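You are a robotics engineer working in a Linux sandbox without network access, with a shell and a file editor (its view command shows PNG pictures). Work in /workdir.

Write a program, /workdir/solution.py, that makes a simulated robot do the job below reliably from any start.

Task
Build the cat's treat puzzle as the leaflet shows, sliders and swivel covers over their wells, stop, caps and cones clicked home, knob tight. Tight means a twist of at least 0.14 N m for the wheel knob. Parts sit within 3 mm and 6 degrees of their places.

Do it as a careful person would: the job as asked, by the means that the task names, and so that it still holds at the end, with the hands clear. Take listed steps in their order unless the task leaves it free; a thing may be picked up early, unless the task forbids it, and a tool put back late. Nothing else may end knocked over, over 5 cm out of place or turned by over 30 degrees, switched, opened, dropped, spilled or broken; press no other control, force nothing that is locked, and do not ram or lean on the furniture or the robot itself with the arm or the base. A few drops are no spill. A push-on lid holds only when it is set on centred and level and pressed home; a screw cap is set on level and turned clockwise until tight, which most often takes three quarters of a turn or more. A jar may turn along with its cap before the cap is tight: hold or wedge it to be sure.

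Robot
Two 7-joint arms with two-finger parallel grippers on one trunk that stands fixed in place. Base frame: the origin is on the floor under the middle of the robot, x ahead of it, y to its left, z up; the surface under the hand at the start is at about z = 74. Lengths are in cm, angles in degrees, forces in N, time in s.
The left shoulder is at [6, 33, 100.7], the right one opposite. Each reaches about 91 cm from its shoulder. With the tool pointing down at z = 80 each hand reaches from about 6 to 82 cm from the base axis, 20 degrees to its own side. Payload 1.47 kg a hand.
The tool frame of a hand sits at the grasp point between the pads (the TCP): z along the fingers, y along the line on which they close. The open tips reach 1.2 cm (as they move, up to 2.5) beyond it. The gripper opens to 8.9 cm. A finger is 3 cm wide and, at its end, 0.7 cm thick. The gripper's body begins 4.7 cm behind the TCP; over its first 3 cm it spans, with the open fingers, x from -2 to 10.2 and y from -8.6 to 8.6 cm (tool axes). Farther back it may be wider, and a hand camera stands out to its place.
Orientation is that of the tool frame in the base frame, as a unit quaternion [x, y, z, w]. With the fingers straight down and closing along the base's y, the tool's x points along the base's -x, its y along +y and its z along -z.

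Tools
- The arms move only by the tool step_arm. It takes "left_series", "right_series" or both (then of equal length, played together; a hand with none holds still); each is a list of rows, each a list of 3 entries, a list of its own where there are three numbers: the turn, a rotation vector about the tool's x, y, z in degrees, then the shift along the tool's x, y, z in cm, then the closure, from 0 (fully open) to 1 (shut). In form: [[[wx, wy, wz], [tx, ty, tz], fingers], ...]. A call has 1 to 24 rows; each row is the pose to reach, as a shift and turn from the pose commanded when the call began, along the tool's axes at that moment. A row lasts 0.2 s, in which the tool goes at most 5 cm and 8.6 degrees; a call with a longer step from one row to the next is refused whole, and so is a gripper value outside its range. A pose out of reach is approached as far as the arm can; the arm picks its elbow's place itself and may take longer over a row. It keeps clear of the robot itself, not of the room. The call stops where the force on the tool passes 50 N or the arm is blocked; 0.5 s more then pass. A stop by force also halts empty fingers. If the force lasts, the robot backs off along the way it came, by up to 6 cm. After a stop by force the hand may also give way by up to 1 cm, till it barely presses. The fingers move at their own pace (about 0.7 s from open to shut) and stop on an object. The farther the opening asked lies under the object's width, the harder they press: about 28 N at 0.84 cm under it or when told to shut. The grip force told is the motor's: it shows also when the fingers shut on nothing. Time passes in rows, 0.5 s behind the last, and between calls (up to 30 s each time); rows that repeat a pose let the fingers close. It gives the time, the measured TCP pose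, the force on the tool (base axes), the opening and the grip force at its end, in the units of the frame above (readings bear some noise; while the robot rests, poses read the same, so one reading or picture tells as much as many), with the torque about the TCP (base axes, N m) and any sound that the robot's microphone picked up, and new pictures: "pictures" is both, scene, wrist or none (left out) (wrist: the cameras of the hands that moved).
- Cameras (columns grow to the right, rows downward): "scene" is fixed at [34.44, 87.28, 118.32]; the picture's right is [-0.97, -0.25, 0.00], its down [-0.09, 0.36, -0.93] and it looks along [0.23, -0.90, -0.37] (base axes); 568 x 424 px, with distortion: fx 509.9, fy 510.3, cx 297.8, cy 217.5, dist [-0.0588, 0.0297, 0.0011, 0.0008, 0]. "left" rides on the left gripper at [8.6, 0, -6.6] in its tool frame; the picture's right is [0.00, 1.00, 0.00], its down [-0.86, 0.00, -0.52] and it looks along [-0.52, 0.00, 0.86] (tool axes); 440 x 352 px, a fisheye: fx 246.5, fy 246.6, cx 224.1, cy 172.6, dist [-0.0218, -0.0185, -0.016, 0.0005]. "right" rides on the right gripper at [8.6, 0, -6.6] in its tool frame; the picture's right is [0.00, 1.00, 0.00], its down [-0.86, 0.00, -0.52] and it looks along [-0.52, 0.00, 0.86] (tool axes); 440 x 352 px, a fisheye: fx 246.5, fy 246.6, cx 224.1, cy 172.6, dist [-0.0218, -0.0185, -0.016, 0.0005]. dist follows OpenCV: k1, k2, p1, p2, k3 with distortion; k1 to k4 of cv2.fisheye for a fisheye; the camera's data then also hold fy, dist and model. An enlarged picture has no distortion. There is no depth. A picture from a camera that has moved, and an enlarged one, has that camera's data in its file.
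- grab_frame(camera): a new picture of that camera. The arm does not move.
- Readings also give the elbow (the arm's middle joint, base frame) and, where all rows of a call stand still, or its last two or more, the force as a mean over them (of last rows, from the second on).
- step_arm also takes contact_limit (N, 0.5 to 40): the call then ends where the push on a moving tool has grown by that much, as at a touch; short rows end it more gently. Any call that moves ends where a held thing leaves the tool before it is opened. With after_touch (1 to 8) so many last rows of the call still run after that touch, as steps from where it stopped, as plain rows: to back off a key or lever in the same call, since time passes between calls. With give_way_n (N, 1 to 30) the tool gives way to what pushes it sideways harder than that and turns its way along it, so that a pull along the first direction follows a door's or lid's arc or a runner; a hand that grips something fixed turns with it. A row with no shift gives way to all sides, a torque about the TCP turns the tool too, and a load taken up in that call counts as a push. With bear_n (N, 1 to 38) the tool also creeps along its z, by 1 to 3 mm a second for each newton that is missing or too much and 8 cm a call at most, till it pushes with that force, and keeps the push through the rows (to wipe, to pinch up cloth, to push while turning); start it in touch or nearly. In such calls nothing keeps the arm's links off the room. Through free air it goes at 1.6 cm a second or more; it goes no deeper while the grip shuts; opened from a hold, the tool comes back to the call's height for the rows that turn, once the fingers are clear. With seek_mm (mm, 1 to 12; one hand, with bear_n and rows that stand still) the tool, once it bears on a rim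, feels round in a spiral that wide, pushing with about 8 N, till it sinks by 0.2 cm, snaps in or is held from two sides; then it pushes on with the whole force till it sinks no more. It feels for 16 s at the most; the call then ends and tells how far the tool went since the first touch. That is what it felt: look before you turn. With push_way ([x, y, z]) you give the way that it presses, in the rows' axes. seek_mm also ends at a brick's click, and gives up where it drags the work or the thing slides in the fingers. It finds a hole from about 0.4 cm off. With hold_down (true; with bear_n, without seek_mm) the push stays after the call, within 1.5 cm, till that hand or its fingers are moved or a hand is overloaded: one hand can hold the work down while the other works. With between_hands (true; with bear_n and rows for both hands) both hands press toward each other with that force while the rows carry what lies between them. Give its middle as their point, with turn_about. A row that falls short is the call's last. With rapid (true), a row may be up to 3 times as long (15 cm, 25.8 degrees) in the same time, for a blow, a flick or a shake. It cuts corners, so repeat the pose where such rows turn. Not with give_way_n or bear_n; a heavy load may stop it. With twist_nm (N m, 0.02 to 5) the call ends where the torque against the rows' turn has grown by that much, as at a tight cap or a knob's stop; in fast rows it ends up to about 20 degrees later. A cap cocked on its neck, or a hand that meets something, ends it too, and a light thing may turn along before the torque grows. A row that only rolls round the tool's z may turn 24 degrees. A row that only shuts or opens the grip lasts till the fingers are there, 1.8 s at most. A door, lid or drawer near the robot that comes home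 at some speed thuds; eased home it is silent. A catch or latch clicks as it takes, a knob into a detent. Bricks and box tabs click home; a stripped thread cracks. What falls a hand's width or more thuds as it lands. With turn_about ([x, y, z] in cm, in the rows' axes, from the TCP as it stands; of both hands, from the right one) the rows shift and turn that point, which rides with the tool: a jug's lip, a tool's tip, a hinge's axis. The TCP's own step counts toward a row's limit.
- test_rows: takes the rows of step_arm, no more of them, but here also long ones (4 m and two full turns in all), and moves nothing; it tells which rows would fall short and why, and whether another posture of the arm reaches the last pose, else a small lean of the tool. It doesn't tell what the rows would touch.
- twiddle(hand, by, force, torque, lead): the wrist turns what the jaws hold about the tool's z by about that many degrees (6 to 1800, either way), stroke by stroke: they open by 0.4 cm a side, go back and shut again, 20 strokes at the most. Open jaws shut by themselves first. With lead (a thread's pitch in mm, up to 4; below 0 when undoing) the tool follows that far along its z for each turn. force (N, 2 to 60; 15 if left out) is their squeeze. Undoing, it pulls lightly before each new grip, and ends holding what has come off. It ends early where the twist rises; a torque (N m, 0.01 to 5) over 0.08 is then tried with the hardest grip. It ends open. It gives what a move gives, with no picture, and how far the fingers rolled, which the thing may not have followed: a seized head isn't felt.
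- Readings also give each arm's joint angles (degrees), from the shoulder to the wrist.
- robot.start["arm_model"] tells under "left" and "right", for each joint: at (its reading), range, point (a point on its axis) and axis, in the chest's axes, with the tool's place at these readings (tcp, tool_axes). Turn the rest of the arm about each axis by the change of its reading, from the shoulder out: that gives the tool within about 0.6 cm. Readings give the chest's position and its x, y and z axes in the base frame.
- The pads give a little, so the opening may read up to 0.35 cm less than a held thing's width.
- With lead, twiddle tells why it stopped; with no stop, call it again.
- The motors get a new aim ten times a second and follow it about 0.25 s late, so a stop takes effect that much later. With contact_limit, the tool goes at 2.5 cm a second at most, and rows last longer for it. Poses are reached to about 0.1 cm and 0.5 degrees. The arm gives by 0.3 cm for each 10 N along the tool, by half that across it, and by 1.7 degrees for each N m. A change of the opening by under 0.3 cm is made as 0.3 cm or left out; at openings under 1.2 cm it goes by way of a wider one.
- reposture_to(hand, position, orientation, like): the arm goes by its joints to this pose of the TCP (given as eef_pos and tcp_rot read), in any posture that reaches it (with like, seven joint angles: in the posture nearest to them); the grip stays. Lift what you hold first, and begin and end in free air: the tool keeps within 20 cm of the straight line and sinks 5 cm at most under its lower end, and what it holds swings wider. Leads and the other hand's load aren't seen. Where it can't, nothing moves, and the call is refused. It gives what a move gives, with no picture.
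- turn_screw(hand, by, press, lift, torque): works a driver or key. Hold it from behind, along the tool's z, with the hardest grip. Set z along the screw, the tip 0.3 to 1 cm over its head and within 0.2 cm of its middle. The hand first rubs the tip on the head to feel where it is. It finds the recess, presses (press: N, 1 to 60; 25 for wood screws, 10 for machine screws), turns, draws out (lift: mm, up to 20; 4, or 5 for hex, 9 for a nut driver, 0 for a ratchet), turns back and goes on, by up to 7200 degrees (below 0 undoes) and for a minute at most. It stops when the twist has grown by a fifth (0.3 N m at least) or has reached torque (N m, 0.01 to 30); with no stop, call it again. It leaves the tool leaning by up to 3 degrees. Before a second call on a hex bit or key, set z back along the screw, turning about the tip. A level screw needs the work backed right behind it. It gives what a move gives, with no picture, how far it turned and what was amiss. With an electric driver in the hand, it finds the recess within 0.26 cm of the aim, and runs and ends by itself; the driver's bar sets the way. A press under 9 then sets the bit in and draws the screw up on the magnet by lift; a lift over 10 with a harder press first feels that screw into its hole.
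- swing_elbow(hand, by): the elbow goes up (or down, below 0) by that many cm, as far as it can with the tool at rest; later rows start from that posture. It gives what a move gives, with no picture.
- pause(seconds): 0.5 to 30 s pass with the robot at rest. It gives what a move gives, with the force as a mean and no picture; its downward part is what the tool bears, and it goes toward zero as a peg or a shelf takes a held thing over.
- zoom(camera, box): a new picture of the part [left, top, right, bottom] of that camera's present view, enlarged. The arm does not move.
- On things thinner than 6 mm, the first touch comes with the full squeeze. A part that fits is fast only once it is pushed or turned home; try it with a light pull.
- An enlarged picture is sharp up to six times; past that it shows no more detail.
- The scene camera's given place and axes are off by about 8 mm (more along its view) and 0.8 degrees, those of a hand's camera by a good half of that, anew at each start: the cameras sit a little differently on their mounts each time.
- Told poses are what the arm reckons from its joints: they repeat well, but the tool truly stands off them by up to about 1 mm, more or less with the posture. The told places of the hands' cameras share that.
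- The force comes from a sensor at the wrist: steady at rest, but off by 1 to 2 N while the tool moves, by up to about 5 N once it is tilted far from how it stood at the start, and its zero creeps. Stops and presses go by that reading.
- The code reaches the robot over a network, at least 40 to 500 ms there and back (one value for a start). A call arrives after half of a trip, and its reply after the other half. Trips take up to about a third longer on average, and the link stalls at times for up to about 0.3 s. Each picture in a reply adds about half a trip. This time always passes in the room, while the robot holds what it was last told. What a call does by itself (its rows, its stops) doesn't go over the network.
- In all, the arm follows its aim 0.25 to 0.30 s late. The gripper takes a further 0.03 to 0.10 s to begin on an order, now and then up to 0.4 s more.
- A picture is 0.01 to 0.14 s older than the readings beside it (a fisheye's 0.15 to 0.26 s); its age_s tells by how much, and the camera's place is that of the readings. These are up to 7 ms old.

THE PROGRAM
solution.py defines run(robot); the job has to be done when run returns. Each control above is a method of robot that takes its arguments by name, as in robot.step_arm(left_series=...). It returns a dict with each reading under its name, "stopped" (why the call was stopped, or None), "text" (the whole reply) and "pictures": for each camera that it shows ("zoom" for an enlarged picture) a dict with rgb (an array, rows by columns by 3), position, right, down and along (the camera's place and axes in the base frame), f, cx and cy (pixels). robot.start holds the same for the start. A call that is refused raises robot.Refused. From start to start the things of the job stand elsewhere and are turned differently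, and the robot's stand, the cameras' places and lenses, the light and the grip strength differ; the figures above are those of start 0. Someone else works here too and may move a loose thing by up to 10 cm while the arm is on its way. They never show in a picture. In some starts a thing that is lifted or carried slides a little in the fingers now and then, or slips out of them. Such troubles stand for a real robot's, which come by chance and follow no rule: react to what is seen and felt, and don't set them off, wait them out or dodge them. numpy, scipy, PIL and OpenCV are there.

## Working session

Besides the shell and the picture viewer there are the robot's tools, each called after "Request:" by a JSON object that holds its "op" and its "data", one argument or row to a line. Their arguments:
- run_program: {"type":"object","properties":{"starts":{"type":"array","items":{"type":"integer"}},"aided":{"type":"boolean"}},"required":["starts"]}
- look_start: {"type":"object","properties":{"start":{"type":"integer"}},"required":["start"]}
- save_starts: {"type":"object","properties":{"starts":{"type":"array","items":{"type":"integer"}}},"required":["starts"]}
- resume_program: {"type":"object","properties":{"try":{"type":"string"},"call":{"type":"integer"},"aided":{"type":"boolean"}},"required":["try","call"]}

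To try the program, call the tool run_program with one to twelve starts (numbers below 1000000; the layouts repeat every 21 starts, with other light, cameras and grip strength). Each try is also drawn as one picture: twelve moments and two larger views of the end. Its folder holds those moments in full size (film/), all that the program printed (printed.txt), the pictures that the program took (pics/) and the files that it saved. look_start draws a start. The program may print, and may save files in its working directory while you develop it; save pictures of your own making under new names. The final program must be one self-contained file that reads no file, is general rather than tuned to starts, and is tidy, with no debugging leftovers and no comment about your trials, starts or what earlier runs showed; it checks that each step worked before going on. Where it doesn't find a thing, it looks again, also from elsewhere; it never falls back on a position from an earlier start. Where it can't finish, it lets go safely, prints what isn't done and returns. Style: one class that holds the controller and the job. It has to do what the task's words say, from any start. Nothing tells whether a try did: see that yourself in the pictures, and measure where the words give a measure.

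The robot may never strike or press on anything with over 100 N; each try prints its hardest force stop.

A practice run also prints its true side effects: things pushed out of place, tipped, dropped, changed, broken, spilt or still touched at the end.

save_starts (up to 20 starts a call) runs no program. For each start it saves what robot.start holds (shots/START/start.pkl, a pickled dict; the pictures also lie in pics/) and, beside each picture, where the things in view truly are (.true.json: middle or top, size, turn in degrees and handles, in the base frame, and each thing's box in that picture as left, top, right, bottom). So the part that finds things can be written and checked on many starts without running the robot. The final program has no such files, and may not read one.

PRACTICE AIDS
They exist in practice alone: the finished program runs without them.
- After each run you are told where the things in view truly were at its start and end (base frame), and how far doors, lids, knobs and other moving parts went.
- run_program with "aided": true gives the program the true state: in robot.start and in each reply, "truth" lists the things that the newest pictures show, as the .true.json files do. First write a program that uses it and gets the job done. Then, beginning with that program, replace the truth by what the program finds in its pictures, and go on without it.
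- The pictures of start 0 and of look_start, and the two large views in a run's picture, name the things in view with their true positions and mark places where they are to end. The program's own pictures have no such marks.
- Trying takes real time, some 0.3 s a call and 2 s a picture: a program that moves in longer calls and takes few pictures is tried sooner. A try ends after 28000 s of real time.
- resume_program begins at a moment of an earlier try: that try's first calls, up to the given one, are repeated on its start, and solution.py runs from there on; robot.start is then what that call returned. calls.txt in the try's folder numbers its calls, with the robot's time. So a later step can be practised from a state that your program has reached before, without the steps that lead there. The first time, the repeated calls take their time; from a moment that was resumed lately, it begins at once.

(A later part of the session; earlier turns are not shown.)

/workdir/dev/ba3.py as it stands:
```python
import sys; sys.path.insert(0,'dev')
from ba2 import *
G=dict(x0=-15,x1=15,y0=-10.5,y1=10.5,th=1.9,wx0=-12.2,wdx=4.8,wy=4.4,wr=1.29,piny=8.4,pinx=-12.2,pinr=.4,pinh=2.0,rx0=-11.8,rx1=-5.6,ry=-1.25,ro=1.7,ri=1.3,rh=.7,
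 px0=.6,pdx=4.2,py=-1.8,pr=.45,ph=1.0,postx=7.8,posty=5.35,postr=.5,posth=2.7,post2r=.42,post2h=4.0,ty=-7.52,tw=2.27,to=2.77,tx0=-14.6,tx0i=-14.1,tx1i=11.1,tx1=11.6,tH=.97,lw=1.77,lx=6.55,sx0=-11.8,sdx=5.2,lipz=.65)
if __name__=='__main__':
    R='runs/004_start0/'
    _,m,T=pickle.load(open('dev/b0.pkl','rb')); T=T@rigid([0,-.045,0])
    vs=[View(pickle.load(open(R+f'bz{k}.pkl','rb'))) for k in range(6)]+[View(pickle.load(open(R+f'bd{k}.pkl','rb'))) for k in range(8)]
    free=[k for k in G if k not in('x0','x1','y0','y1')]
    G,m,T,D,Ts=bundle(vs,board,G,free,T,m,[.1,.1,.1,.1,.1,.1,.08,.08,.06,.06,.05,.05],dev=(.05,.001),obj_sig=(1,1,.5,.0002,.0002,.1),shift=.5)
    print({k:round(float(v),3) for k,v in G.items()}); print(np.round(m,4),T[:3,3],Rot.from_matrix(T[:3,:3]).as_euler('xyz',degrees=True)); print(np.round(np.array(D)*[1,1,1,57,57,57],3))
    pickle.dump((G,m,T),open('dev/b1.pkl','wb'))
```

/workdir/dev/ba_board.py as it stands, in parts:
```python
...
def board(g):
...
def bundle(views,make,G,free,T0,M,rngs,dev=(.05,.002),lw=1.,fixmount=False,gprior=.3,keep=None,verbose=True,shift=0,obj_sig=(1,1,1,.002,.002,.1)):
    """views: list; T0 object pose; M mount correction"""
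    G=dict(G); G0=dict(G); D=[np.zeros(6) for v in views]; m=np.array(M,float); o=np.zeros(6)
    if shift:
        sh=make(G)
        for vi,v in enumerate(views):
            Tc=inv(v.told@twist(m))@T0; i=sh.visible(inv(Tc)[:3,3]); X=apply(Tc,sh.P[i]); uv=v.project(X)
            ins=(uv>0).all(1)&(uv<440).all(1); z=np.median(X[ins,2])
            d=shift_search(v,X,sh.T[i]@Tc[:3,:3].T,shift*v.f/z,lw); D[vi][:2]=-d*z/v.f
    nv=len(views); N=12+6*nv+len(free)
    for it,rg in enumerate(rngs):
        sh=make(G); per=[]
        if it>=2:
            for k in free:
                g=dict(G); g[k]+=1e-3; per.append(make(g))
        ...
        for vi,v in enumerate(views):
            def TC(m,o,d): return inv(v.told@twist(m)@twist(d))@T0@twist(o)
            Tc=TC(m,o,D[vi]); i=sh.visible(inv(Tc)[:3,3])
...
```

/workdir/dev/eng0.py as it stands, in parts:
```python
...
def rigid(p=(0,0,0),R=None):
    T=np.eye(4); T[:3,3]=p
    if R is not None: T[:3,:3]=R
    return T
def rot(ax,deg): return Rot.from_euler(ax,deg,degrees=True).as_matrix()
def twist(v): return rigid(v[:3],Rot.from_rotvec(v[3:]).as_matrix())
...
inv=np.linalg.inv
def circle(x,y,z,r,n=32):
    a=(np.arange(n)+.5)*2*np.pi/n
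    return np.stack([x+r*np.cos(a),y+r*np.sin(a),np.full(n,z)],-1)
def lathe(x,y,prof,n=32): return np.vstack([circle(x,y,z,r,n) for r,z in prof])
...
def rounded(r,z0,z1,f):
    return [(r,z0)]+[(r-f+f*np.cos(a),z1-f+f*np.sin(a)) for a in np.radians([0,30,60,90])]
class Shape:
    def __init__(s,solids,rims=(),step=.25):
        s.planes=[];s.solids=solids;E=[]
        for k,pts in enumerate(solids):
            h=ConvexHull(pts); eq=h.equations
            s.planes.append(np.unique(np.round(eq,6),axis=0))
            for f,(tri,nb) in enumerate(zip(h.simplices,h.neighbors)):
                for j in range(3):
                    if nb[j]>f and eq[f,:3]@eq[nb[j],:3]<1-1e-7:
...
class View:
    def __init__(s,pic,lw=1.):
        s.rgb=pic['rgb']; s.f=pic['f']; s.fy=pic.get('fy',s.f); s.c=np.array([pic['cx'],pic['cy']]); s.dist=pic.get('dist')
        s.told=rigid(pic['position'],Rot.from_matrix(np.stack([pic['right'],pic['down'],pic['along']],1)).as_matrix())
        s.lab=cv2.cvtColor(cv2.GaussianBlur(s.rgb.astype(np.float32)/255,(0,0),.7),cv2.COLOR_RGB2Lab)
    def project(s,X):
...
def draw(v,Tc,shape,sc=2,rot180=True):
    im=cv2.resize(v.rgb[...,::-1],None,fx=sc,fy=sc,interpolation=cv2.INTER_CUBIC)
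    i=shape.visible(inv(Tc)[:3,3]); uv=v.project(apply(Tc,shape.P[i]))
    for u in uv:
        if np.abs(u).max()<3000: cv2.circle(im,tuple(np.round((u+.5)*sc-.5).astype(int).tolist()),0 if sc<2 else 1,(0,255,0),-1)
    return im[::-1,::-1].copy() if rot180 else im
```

View /workdir/v/a.png

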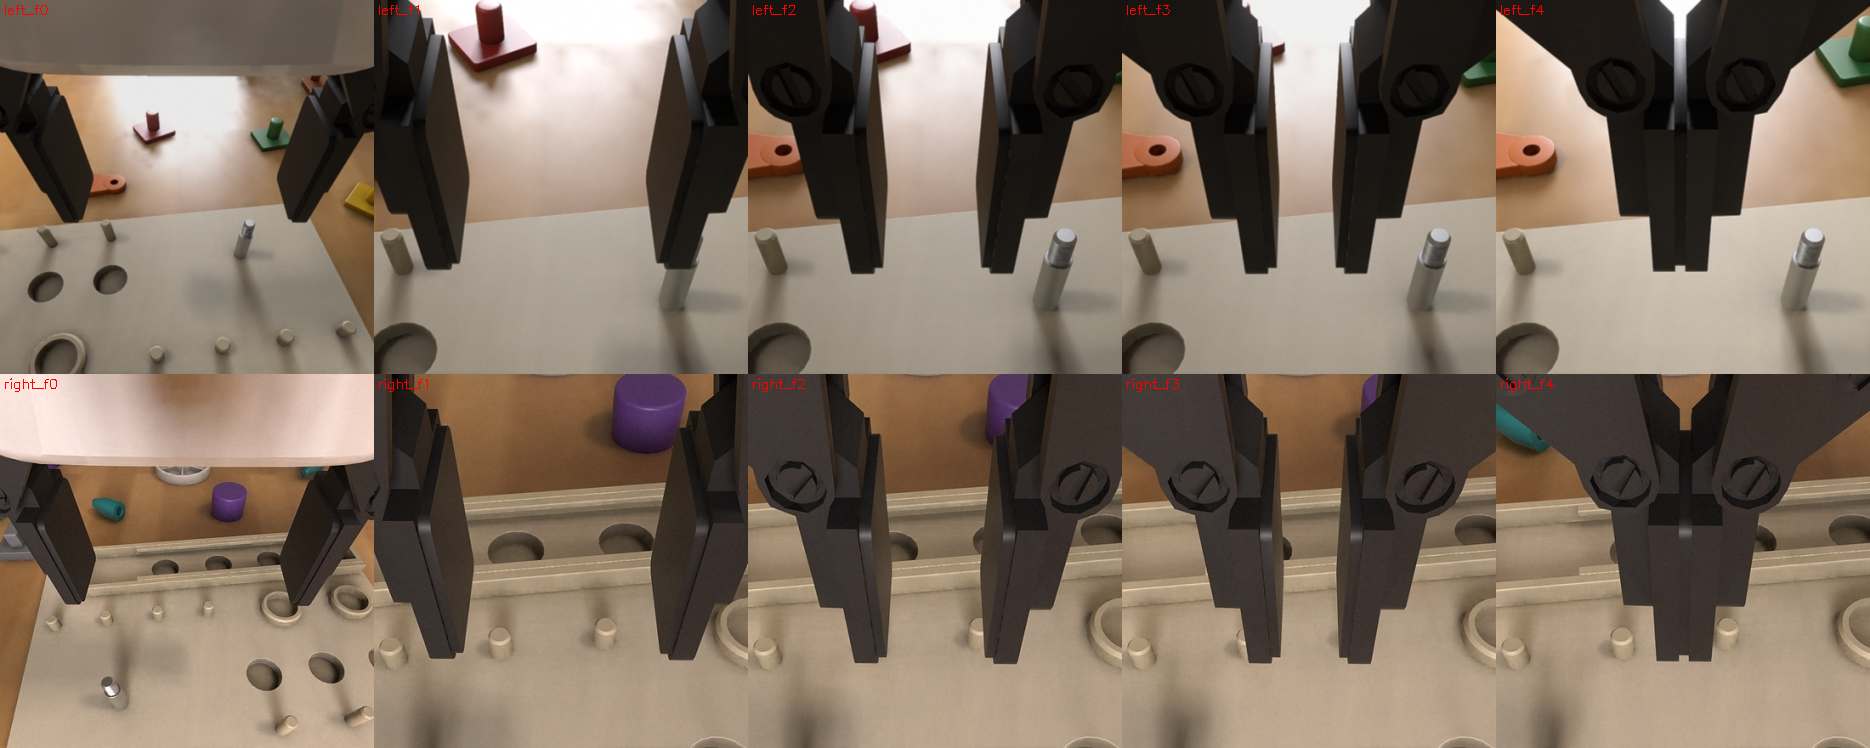

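```bash
cd /workdir && cat > dev/ba4.py <<'EOF'
import sys; sys.path.insert(0,'dev')
from ba3 import *
G,m0,T=pickle.load(open('dev/b1.pkl','rb'))
R='runs/005_start0/'; out={}
for h in ('left','right'):
    vs=[View(pickle.load(open(R+f'{h}_b{k}.pkl','rb'))) for k in range(9)]
    T0=rigid([46.02,-.25,76.2],rot('z',7.09))
    G1,m,T,D,Ts=bundle(vs,board,G,[],T0,np.zeros(6),[.2,.15,.15,.1,.1,.08,.08],dev=(.3,.001),obj_sig=(1,1,.01,.0002,.0002,.1),shift=1.2,verbose=False)
    G1,m,T,D,Ts=bundle(vs,board,G,[k for k in G if k not in('x0','x1','y0','y1')],T,m,[.15,.15,.1,.1,.08,.08,.06,.06],dev=(.04,.001),obj_sig=(1,1,.3,.0002,.0002,.1),shift=.3,verbose=False,gprior=.05)
    print({k:round(float(v),3) for k,v in G1.items()}); print(np.round(m,4),T[:3,3],Rot.from_matrix(T[:3,:3]).as_euler('xyz',degrees=True)); print(np.round(np.array(D)*[1,1,1,57,57,57],3))
    out[h]=m
pickle.dump(out,open('dev/m5.pkl','wb'))
EOF
time python3 dev/ba4.py
```

```text
{'x0': -15.0, 'x1': 15.0, 'y0': -10.5, 'y1': 10.5, 'th': 1.987, 'wx0': -12.229, 'wdx': 4.816, 'wy': 4.346, 'wr': 1.272, 'piny': 8.341, 'pinx': -12.251, 'pinr': 0.402, 'pinh': 2.044, 'rx0': -11.867, 'rx1': -5.612, 'ry': -1.383, 'ro': 1.718, 'ri': 1.297, 'rh': 0.605, 'px0': 0.598, 'pdx': 4.222, 'py': -1.892, 'pr': 0.464, 'ph': 0.993, 'postx': 7.817, 'posty': 5.278, 'postr': 0.461, 'posth': 2.726, 'post2r': 0.377, 'post2h': 3.827, 'ty': -7.651, 'tw': 2.281, 'to': 2.798, 'tx0': -14.681, 'tx0i': -14.233, 'tx1i': 11.186, 'tx1': 11.657, 'tH': 0.838, 'lw': 1.797, 'lx': 6.472, 'sx0': -11.86, 'sdx': 5.221, 'lipz': 0.463}
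[ 0.0952  0.1873  0.091  -0.001  -0.0105  0.0049] [46.06114249 -0.08068193 75.85066329] [-1.16553508e-02 -6.13197249e-03  6.90622686e+00]
[[ 0.004  0.027  0.065 -0.082  0.097  0.101]
 [ 0.035 -0.134 -0.053  0.105  0.047  0.02 ]
 [-0.075  0.148  0.023 -0.085  0.026  0.023]
 [ 0.025 -0.036 -0.023  0.055  0.015 -0.101]
 [-0.032 -0.074  0.053  0.046 -0.163 -0.156]
 [ 0.136 -0.098 -0.03   0.058  0.067 -0.056]
 [ 0.043  0.103  0.056 -0.08   0.054  0.046]
 [-0.011  0.154  0.009 -0.063 -0.079  0.063]
 [-0.124 -0.089 -0.097  0.047 -0.068  0.066]]
{'x0': -15.0, 'x1': 15.0, 'y0': -10.5, 'y1': 10.5, 'th': 2.005, 'wx0': -12.215, 'wdx': 4.808, 'wy': 4.377, 'wr': 1.259, 'piny': 8.394, 'pinx': -12.212, 'pinr': 0.41, 'pinh': 2.026, 'rx0': -11.845, 'rx1': -5.592, 'ry': -1.33, 'ro': 1.72, 'ri': 1.29, 'rh': 0.629, 'px0': 0.618, 'pdx': 4.213, 'py': -1.823, 'pr': 0.455, 'ph': 1.029, 'postx': 7.812, 'posty': 5.313, 'postr': 0.454, 'posth': 2.744, 'post2r': 0.368, 'post2h': 3.754, 'ty': -7.547, 'tw': 2.269, 'to': 2.748, 'tx0': -14.614, 'tx0i': -14.161, 'tx1i': 11.175, 'tx1': 11.645, 'tH': 0.947, 'lw': 1.792, 'lx': 6.495, 'sx0': -11.856, 'sdx': 5.236, 'lipz': 0.616}
[ 0.1415  0.336   0.1541 -0.0022 -0.0073  0.0046] [46.05664991 -0.11524506 75.76036177] [ 4.42255825e-03 -3.09860169e-03  6.49851198e+00]
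[[ 0.042  0.09   0.053 -0.07   0.105  0.01 ]
 [-0.084 -0.065  0.066  0.018 -0.064  0.046]
 [-0.07   0.     0.048 -0.    -0.134 -0.065]
 [ 0.002 -0.018 -0.042 -0.03  -0.033 -0.036]
 [ 0.067 -0.006 -0.085 -0.045  0.054  0.069]
 [-0.056 -0.076  0.02   0.085 -0.062  0.02 ]
 [-0.075  0.108  0.02  -0.002 -0.073  0.044]
 [ 0.164  0.041 -0.005  0.017  0.159  0.046]
 [ 0.01  -0.074 -0.074  0.027  0.049 -0.136]]
real	1m1.851s
user	1m9.116s
sys	0m1.092s
```

```bash
cd /workdir && cat > dev/ba5.py <<'EOF'
import sys; sys.path.insert(0,'dev')
from ba3 import *
G,m0,T=pickle.load(open('dev/b1.pkl','rb'))
R='runs/005_start0/'; out={}
h='left'
vs=[View(pickle.load(open(R+f'{h}_b{k}.pkl','rb'))) for k in range(9)]
T0=rigid([46.02,-.25,76.2],rot('z',7.09))
G1,m,T,D,Ts=bundle(vs,board,G,[],T0,m0,[.15,.15,.1,.1,.08,.08],dev=(.1,.002),obj_sig=(1,1,.01,.0002,.0002,.1),shift=.6)
print(np.round(m,4),T[:3,3],Rot.from_matrix(T[:3,:3]).as_euler('xyz',degrees=True)); print(np.round(np.array(D)*[1,1,1,57,57,57],3))
sh=board(G); ims=[draw(v,Tc,sh,1) for v,Tc in zip(vs,Ts)]
cv2.imwrite('v/a.png',np.vstack([np.hstack([ims[i] for i in r]) for r in ([0,1,2],[5,6,8])]))
for v in vs: print(v.f,v.c,v.rgb.shape)
EOF
time python3 dev/ba5.py
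```

```text
0.15 [0.37 0.3  0.37 0.48 0.42 0.39 0.63 0.43 0.42]
0.15 [0.3  0.29 0.29 0.4  0.32 0.35 0.36 0.33 0.36]
0.1 [0.25 0.28 0.25 0.37 0.29 0.33 0.33 0.31 0.3 ]
0.1 [0.25 0.28 0.23 0.36 0.29 0.32 0.32 0.31 0.31]
0.08 [0.24 0.27 0.23 0.35 0.28 0.32 0.32 0.3  0.29]
0.08 [0.24 0.26 0.22 0.35 0.28 0.33 0.31 0.3  0.3 ]
[ 0.036   0.0608 -0.703  -0.0077 -0.0077  0.0032] [46.01652372 -0.24485602 76.19982344] [-2.61859196e-03 -4.37215763e-03  7.07039206e+00]
[[ 0.017  0.033  0.044  0.09  -0.041  0.006]
 [-0.001 -0.01   0.017 -0.011  0.049  0.032]
 [ 0.037 -0.069  0.007 -0.143 -0.019  0.009]
 [ 0.024  0.016  0.011 -0.016 -0.045 -0.087]
 [ 0.002  0.034  0.041  0.072 -0.055 -0.107]
 [-0.055 -0.016  0.016 -0.026  0.042 -0.07 ]
 [-0.074 -0.026 -0.096 -0.031  0.066  0.059]
 [ 0.022 -0.018 -0.006 -0.054  0.083  0.106]
 [ 0.026  0.055 -0.034  0.118 -0.077  0.053]]
462.1 [218.9 220.1] (440, 440, 3)
459.6 [220.  219.9] (440, 440, 3)
458.8 [222.4 218.9] (440, 440, 3)
459.1 [220.  217.6] (440, 440, 3)
459.6 [220.  219.9] (440, 440, 3)
461.5 [221.2 221.2] (440, 440, 3)
437.9 [253.4 230.4] (440, 440, 3)
459.1 [220. 220.] (440, 440, 3)
565.8 [218.7 220.1] (440, 440, 3)
real	0m3.106s
user	0m5.044s
sys	0m0.255s
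```

View /workdir/v/a.png

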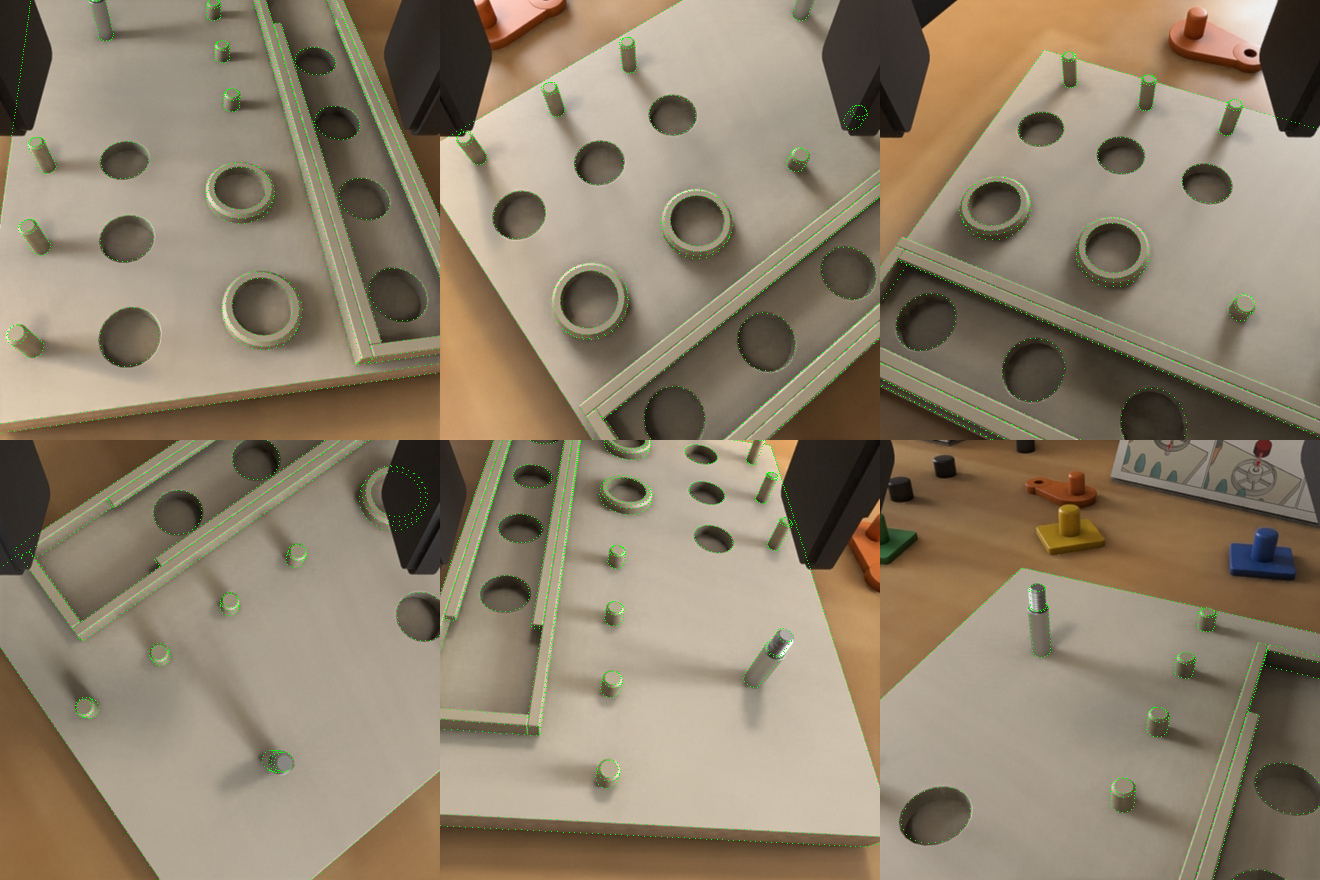

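```bash
cd /workdir && python3 - <<'EOF'
s=open('dev/eng0.py').read()
s=s.replace("        s.lab=cv2","""        s.rel=np.eye(4)
        if 'tcp' in pic:
            s.tool=rigid(*pic['tcp']); nom=s.tool@CAM; s.rel=inv(nom)@s.told; s.told=nom
        s.lab=cv2""").replace("class Shape:","CAM=rigid([8.6,0,-6.6],Rot.from_matrix(np.array([[0,1,0],[-.855,0,-.519],[-.519,0,.855]]).T).as_matrix())\nclass Shape:")
open('dev/eng0.py','w').write(s)
s=open('dev/ba_board.py').read()
s=s.replace("inv(v.told@twist(m)@twist(d))","inv(v.told@twist(m)@v.rel@twist(d))").replace("inv(v.told@twist(m))@T0","inv(v.told@twist(m)@v.rel)@T0")
open('dev/ba_board.py','w').write(s)
EOF
cat > dev/ba6.py <<'EOF'
import sys; sys.path.insert(0,'dev')
from ba3 import *
G,m0,T=pickle.load(open('dev/b1.pkl','rb'))
R='runs/005_start0/'; out={}
T0=rigid([46.02,-.25,76.2],rot('z',7.09))
for h in ('left','right'):
    vs=[View(pickle.load(open(R+f'{h}_b{k}.pkl','rb'))) for k in range(9)]
    if h=='left': vs+=[View(pickle.load(open('runs/004_start0/'+f'{n}.pkl','rb'))) for n in [f'bz{k}' for k in range(6)]+[f'bd{k}' for k in range(8)]]
    best=None
    for dz in (-.7,-.35,0,.35,.7):
        G1,m,T,D,Ts=bundle(vs[:9],board,G,[],T0,[0,0,dz,0,0,0],[.15,.15,.1,.1,.08,.08],dev=(.2,.003),obj_sig=(1,1,.01,.0002,.0002,.1),shift=1.,verbose=False)
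        e=np.std(D,0)[:3].sum()
        if best is None or e<best[0]: best=(e,m,T)
    _,m,T=best
    G1,m,T,D,Ts=bundle(vs,board,G,[k for k in G if k not in('x0','x1','y0','y1')],T,m,[.1,.1,.1,.08,.08,.06,.06,.05],dev=(.05,.001),obj_sig=(1,1,.02,.0002,.0002,.1),shift=.3,verbose=False,gprior=.05)
    print({k:round(float(v),3) for k,v in G1.items()}); print(np.round(m,4),T[:3,3],Rot.from_matrix(T[:3,:3]).as_euler('xyz',degrees=True)); print(np.round(np.std(D,0)*[1,1,1,57,57,57],3))
    out[h]=m
pickle.dump(out,open('dev/m5.pkl','wb'))
EOF
time python3 dev/ba6.py
```

```text
{'x0': -15.0, 'x1': 15.0, 'y0': -10.5, 'y1': 10.5, 'th': 1.932, 'wx0': -12.203, 'wdx': 4.803, 'wy': 4.398, 'wr': 1.288, 'piny': 8.383, 'pinx': -12.209, 'pinr': 0.4, 'pinh': 2.014, 'rx0': -11.813, 'rx1': -5.606, 'ry': -1.327, 'ro': 1.71, 'ri': 1.291, 'rh': 0.641, 'px0': 0.596, 'pdx': 4.205, 'py': -1.826, 'pr': 0.457, 'ph': 0.998, 'postx': 7.794, 'posty': 5.35, 'postr': 0.482, 'posth': 2.69, 'post2r': 0.377, 'post2h': 3.749, 'ty': -7.531, 'tw': 2.271, 'to': 2.778, 'tx0': -14.598, 'tx0i': -14.126, 'tx1i': 11.123, 'tx1': 11.592, 'tH': 0.946, 'lw': 1.777, 'lx': 6.397, 'sx0': -11.806, 'sdx': 5.202, 'lipz': 0.718}
[ 0.0587  0.0749 -0.6823 -0.0066 -0.0088  0.0034] [46.01611653 -0.24301667 76.19840573] [-0.024105   -0.03097926  7.0583832 ]
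[0.025 0.032 0.043 0.048 0.045 0.054]
{'x0': -15.0, 'x1': 15.0, 'y0': -10.5, 'y1': 10.5, 'th': 1.927, 'wx0': -12.209, 'wdx': 4.802, 'wy': 4.411, 'wr': 1.298, 'piny': 8.395, 'pinx': -12.216, 'pinr': 0.403, 'pinh': 2.015, 'rx0': -11.815, 'rx1': -5.611, 'ry': -1.318, 'ro': 1.708, 'ri': 1.296, 'rh': 0.646, 'px0': 0.595, 'pdx': 4.205, 'py': -1.814, 'pr': 0.456, 'ph': 0.998, 'postx': 7.785, 'posty': 5.369, 'postr': 0.475, 'posth': 2.729, 'post2r': 0.373, 'post2h': 3.755, 'ty': -7.534, 'tw': 2.274, 'to': 2.777, 'tx0': -14.609, 'tx0i': -14.14, 'tx1i': 11.122, 'tx1': 11.6, 'tH': 0.928, 'lw': 1.772, 'lx': 6.384, 'sx0': -11.811, 'sdx': 5.203, 'lipz': 0.716}
[ 0.0335  0.4799 -0.6795 -0.0034 -0.0016 -0.0073] [46.02203827 -0.19487215 76.20361579] [-0.02109877 -0.02319547  7.23603959]
[0.023 0.028 0.025 0.069 0.04  0.055]
real	1m29.708s
user	1m57.327s
sys	0m0.796s
```

```bash
cd /workdir && cat > dev/ba7.py <<'EOF'
import sys; sys.path.insert(0,'dev')
from ba_board import *
M=pickle.load(open('dev/m5.pkl','rb'))
def NS(g): return type('G',(),g)
def rbox(hx,hy,z0,z1,c,f):
    return np.vstack([lathe(sx*(hx-c),sy*(hy-c),rounded(c,z0,z1,f),16) for sx in(-1,1) for sy in(-1,1)])
def slider(g):
    g=NS(g); return Shape([rbox(g.hx,g.hy,0,g.t,g.c,.07),lathe(0,0,rounded(g.r,g.t,g.h,g.f))],step=.15)
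def stop(g):
    g=NS(g); return Shape([rbox(g.hx,g.hy,0,g.t,.1,.07),rbox(g.ax,g.ay,g.t,g.h,.16,.14)],step=.15)
def cover(g):
    g=NS(g); return Shape([np.vstack([lathe(0,0,rounded(g.R,0,g.t,.05)),lathe(0,g.d,rounded(g.r2,0,g.t,.05))]),lathe(0,g.d,rounded(g.r3,0,g.t3,.05)),lathe(0,g.hy,rounded(g.r,g.t,g.h,g.f))],[circle(0,g.d,g.t3,g.hole)],step=.15)
def cyl(g):
    g=NS(g); return Shape([lathe(0,0,rounded(g.r,0,g.h,g.f))],step=.15)
def wheel(g):
    g=NS(g); return Shape([lathe(0,0,[(g.R,0),(g.R,g.t)],48),lathe(0,0,[(g.r,g.t),(g.r,g.h)])],[circle(0,0,g.t,g.Ri,48),circle(0,0,g.h,g.hole)],step=.15)
def cone(g):
    g=NS(g); s=Shape([lathe(0,0,[(g.r,0),(g.r,g.a),(g.rt,g.h-.15),(g.rt-.15,g.h)])],step=.15); return s
jobs=[('red','left',slider,dict(hx=2,hy=2.2,t=.6,c=.25,r=.75,h=2.6,f=.2),rigid([44.6,27.1,74],rot('z',121))),
('cover','left',cover,dict(R=1.9,t=.6,d=4.0,r2=1.1,r3=1.2,t3=.62,hy=0,r=.7,h=2.4,f=.2,hole=.45),rigid([38.7,16.6,74],rot('z',-90))@rigid([0,-1.65,0])),
('cap','left',cyl,dict(r=1,h=1.6,f=.2),rigid([67.4,30.8,74])),
('stop','right',stop,dict(hx=2.15,hy=2.2,t=1.0,ax=1.3,ay=.7,h=2.6),rigid([67.3,-13,74],rot('z',-87))),
('wheel','right',wheel,dict(R=4.1,t=1.2,Ri=3.8,r=1.25,h=2.55,hole=.55),rigid([49.3,-30.9,74])),
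('hat','right',cyl,dict(r=2.1,h=2.8,f=.2),rigid([43.5,-20.1,74])),
('knob','right',cyl,dict(r=1.5,h=1.9,f=.15),rigid([66.6,-19.6,74])),
('cone','right',cone,dict(r=1.1,a=1.8,rt=.55,h=3.9),None)]
ims=[]
for nm,h,mk,G,T0 in jobs:
    vs=[View(pickle.load(open(f'runs/005_start0/{nm}{k}.pkl','rb'))) for k in range(4)]
    sig=(1,1,.03,.0002,.0002,.1 if nm in('red','cover','stop') else 1e-4)
    if nm=='cone': T0=rigid([30.7,-29.5,75.1],rot('z',-38)@rot('y',90))@rigid([0,0,-1.95]); sig=(.03,1,1,.3,.0002,.0002)
    if nm=='knob':
        v=vs[0]; m=v.lab[...,1]>35; ys,xs=np.nonzero(m); Tw=v.told@twist(M[h])@v.rel; d=Tw[:3,:3]@[(xs.mean()-v.c[0])/v.f,(ys.mean()-v.c[1])/v.f,1]; P=Tw[:3,3]+d*(75-Tw[2,3])/d[2]; print(P); T0=rigid([P[0],P[1],74])
    G,m,T,D,Ts=bundle(vs,mk,G,[],T0,M[h],[.3,.2,.2,.1,.1],dev=(.1,.0005),obj_sig=sig,shift=.5,verbose=False,fixmount=True,lw=.5)
    G,m,T,D,Ts=bundle(vs,mk,G,list(G),T,M[h],[.2,.2,.2,.2,.2,.15,.1,.1,.1,.08,.06,.05,.05],dev=(.04,.0005),obj_sig=sig,shift=.2,verbose=False,fixmount=True,lw=.5,gprior=.2)
    print(nm,{k:round(float(v),3) for k,v in G.items()},np.round(T[:3,3],2),np.round(Rot.from_matrix(T[:3,:3]).as_euler('xyz',degrees=True),1),np.round(np.std(D,0)[:3],3))
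    sh=mk(G); ims+=[draw(v,Tc,sh,1)[60:380,60:380] for v,Tc in list(zip(vs,Ts))[1::2]]
cv2.imwrite('v/a.png',np.vstack([np.hstack(ims[i:i+4]) for i in range(0,16,4)]))
EOF
time python3 dev/ba7.py
```

```text
red {'hx': 2.006, 'hy': 2.209, 't': 0.55, 'c': 0.327, 'r': 0.8, 'h': 2.557, 'f': 0.229} [44.66 27.1  73.99] [ -0.    0.  121.2] [0.016 0.014 0.015]
cover {'R': 1.864, 't': 0.677, 'd': 4.03, 'r2': 0.961, 'r3': 1.2, 't3': 0.691, 'hy': -0.173, 'r': 0.692, 'h': 2.39, 'f': 0.244, 'hole': 0.442} [37.02 16.55 74.03] [  0.    0.  -89.4] [0.018 0.017 0.044]
cap {'r': 0.996, 'h': 1.579, 'f': 0.17} [67.45 30.72 73.97] [0. 0. 0.] [0.02  0.021 0.014]
stop {'hx': 2.15, 'hy': 2.199, 't': 0.96, 'ax': 1.293, 'ay': 0.699, 'h': 2.546} [ 67.31 -13.04  74.04] [  0.    0.  -86.8] [0.033 0.061 0.023]
wheel {'R': 4.093, 't': 1.191, 'Ri': 3.807, 'r': 1.3, 'h': 2.541, 'hole': 0.555} [ 49.35 -30.88  73.99] [0. 0. 0.] [0.018 0.012 0.04 ]
hat {'r': 2.102, 'h': 2.777, 'f': 0.172} [ 43.51 -20.09  74.01] [-0. -0.  0.] [0.012 0.003 0.036]
[ 66.59048474 -20.10848205  75.        ]
knob {'r': 1.497, 'h': 1.766, 'f': 0.165} [ 66.46 -20.04  73.94] [ 0.  0. -0.] [0.08  0.099 0.009]
cone {'r': 1.134, 'a': 1.859, 'rt': 0.46, 'h': 3.832} [ 29.11 -28.74  75.08] [169.6  90.  137.8] [0.001 0.003 0.002]
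real	0m11.931s
user	0m13.510s
sys	0m0.132s
```

View /workdir/v/a.png

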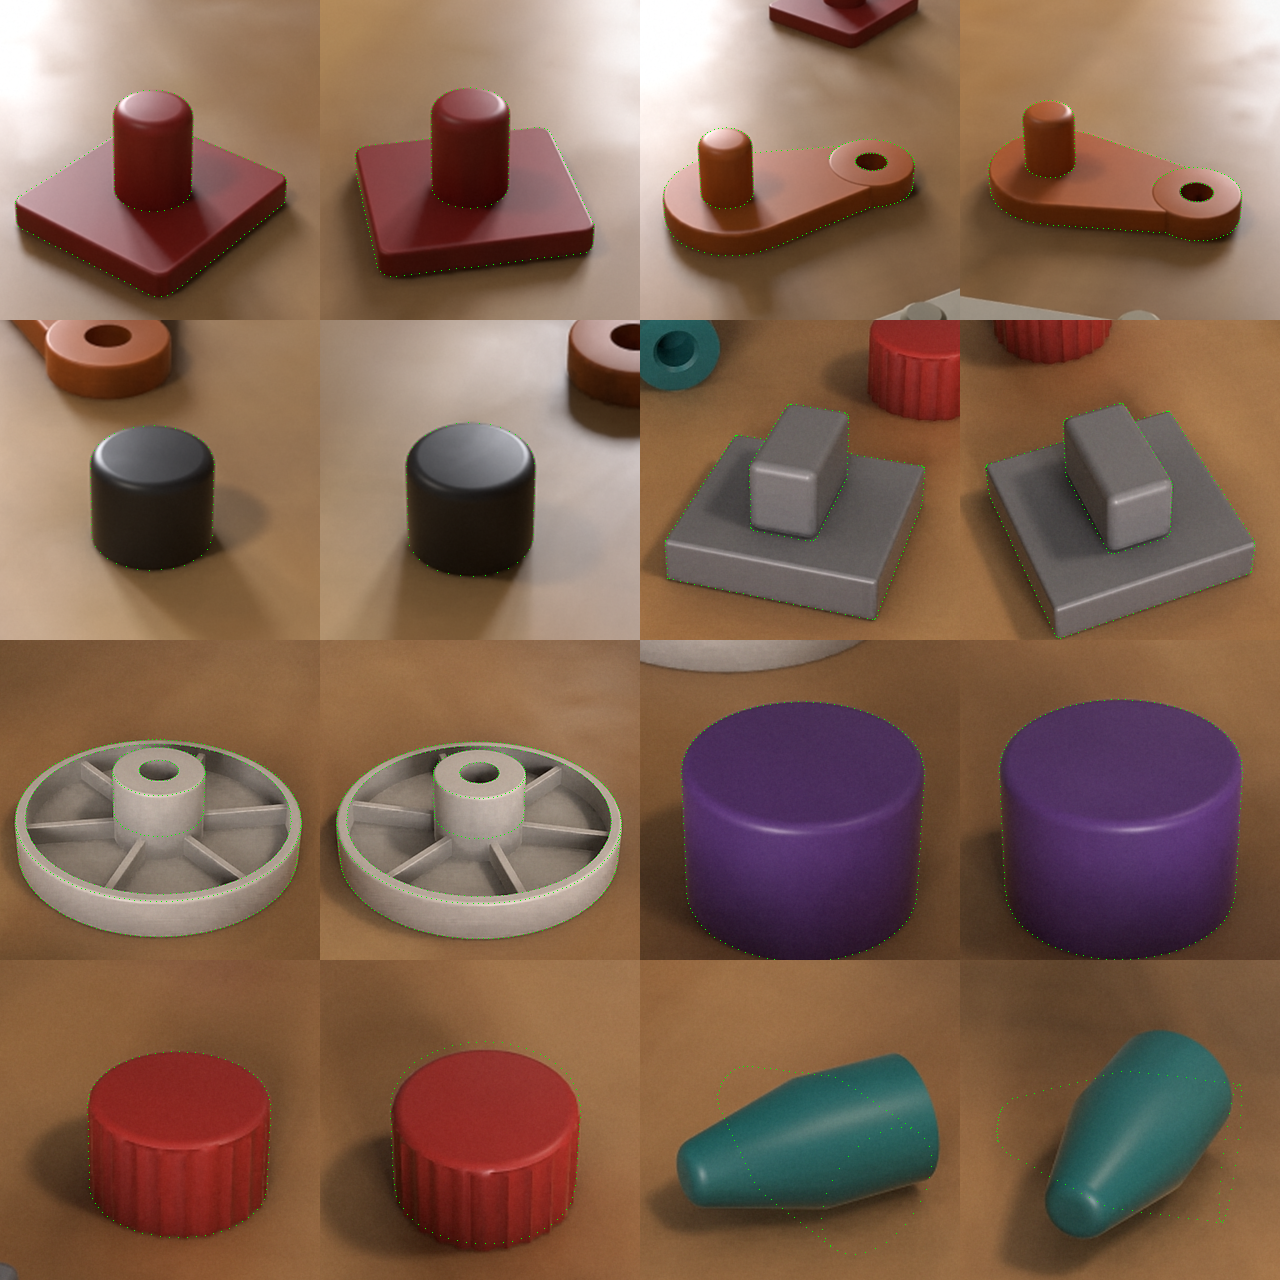

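```bash
cd /workdir && python3 - <<'EOF'
s=open('dev/ba7.py').read()
s=s.replace("rot('z',-38)","rot('z',46)").replace("dict(r=1.5,h=1.9,f=.15)","dict(r=1.5,h=1.6,f=.15)").replace("for nm,h,mk,G,T0 in jobs:","for nm,h,mk,G,T0 in [jobs[i] for i in (1,6,7)]:")
s=s.replace("dict(R=1.9,t=.6,d=4.0,r2=1.1,r3=1.2,t3=.62,hy=0,","dict(R=1.9,t=.68,d=4.0,r2=.96,r3=1.2,t3=.7,hy=-.2,")
s=s.replace("(g.r,g.a),(g.rt,g.h-.15),(g.rt-.15,g.h)]","(g.r,g.a),(g.rt,g.h-g.f),(g.rt-.4*g.f,g.h-.3*g.f),(g.rt-g.f,g.h)]").replace("rt=.55,h=3.9","rt=.5,h=3.9,f=.2")
s=s[:s.index("cv2.imwrite('v/a.png'")]+'''
def tipz(gap): return 1.2+np.sqrt(5.5**2-(3.55-(8.9-gap)/2)**2)-4.2
def fingers(gap):
  def mk(g):
    g=NS(g); S=[]; t=tipz(gap)+g.dz; y=gap/2+g.dy
    for s in(-1,1):
        S.append(box(-g.pw+g.x0,g.pw+g.x0,s*y,s*(y+g.pt),t-4,t-g.pz)); S.append(box(-g.w+g.x0,g.w+g.x0,s*(y+g.pt),s*(y+g.ft),t-4,t)); S.append(box(-g.sw,g.sw,s*(y+g.ft),s*(y+g.st),t-4,t-g.sz))
    return Shape(S,step=.1)
  return mk
for h in('left','right'):
  for j in range(5):
    pic=pickle.load(open(f'runs/005_start0/{h}_f{j}.pkl','rb')); v=View(pic)
    G=dict(dz=0,dy=0,x0=0,pw=1.45,pt=.15,pz=.08,w=1.5,ft=.7,sw=.9,st=1.4,sz=1.5)
    mk=fingers(max(pic['gap'],.01))
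    G,m,T,D,Ts=bundle([v],mk,G,['dz','dy','pw','pt','pz','ft','st','sz'],v.tool,M[h],[.2,.2,.3,.3,.3,.2,.2,.1,.1,.05,.05,.04],dev=(.0001,.00001),obj_sig=(1e-4,.1,1e-4,1e-5,1e-5,1e-5),verbose=False,fixmount=True,gprior=.3,keep=lambda sh,i:sh.P[i,2]>tipz(pic['gap'])-2.2)
    print(h,pic['gap'],{k:round(float(v),3) for k,v in G.items()},np.round((inv(v.tool)@T)[:3,3],3))
    if h=='right' and j in(0,1,2,4): ims.append(draw(v,Ts[0],mk(G),1)[60:380,60:380])
ims+=[ims[0]*0]*2
cv2.imwrite('v/a.png',np.vstack([np.hstack(ims[i:i+4]) for i in range(0,12,4)]))
'''
open('dev/ba8.py','w').write(s)
EOF
python3 dev/ba8.py
```

```text
cover {'R': 1.893, 't': 0.653, 'd': 4.013, 'r2': 0.973, 'r3': 1.199, 't3': 0.685, 'hy': -0.199, 'r': 0.699, 'h': 2.37, 'f': 0.248, 'hole': 0.442} [37.04 16.59 74.02] [ -0.   -0.  -89.6] [0.013 0.021 0.046]
[ 66.59048474 -20.10848205  75.        ]
knob {'r': 1.494, 'h': 1.74, 'f': 0.187} [ 66.45 -20.02  73.98] [ 0.  0. -0.] [0.078 0.146 0.043]
cone {'r': 1.102, 'a': 1.8, 'rt': 0.555, 'h': 4.002, 'f': 0.216} [ 29.3  -30.85  75.11] [-80.   90.  -33.9] [0.009 0.007 0.017]
left 8.88 {'dz': -0.153, 'dy': 0.019, 'x0': 0.0, 'pw': 1.459, 'pt': 0.001, 'pz': 0.0, 'w': 1.5, 'ft': 0.746, 'sw': 0.9, 'st': 1.295, 'sz': 1.446} [-0.    -0.024 -0.   ]
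left 4.44 {'dz': -0.142, 'dy': 0.006, 'x0': 0.0, 'pw': 1.464, 'pt': -0.002, 'pz': -0.006, 'w': 1.5, 'ft': 0.729, 'sw': 0.9, 'st': 1.334, 'sz': 1.158} [-0.    -0.019 -0.   ]
left 2.25 {'dz': -0.144, 'dy': -0.001, 'x0': 0.0, 'pw': 1.454, 'pt': -0.0, 'pz': -0.0, 'w': 1.5, 'ft': 0.713, 'sw': 0.9, 'st': 1.352, 'sz': 1.146} [-0.    -0.019 -0.   ]
left 1.32 {'dz': -0.143, 'dy': -0.014, 'x0': 0.0, 'pw': 1.044, 'pt': 0.026, 'pz': 0.363, 'w': 1.5, 'ft': 0.734, 'sw': 0.9, 'st': 1.386, 'sz': 1.14} [-0.    -0.019 -0.   ]
left 0.0 {'dz': -0.159, 'dy': -0.116, 'x0': 0.0, 'pw': 1.435, 'pt': 0.225, 'pz': 0.137, 'w': 1.5, 'ft': 0.722, 'sw': 0.9, 'st': 1.395, 'sz': 1.133} [-0.    -0.019 -0.   ]
right 8.88 {'dz': -0.058, 'dy': 0.054, 'x0': 0.0, 'pw': 1.484, 'pt': 0.209, 'pz': 0.009, 'w': 1.5, 'ft': 0.785, 'sw': 0.9, 'st': 1.331, 'sz': 1.382} [-0.    -0.042 -0.   ]
right 4.44 {'dz': -0.033, 'dy': 0.02, 'x0': 0.0, 'pw': 1.492, 'pt': 0.244, 'pz': 0.021, 'w': 1.5, 'ft': 0.751, 'sw': 0.9, 'st': 1.361, 'sz': 1.194} [-0.    -0.042 -0.   ]
right 2.25 {'dz': -0.037, 'dy': 0.0, 'x0': 0.0, 'pw': 1.495, 'pt': 0.233, 'pz': 0.079, 'w': 1.5, 'ft': 0.737, 'sw': 0.9, 'st': 1.38, 'sz': 1.183} [-0.    -0.044 -0.   ]
right 1.32 {'dz': -0.033, 'dy': 0.009, 'x0': 0.0, 'pw': 1.461, 'pt': 0.229, 'pz': 0.174, 'w': 1.5, 'ft': 0.732, 'sw': 0.9, 'st': 1.388, 'sz': 1.184} [-0.    -0.043 -0.   ]
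right 0.0 {'dz': -0.052, 'dy': 0.136, 'x0': 0.0, 'pw': 1.101, 'pt': -0.019, 'pz': 0.227, 'w': 1.5, 'ft': 0.482, 'sw': 0.9, 'st': 1.161, 'sz': 1.179} [-0.    -0.047 -0.   ]
```

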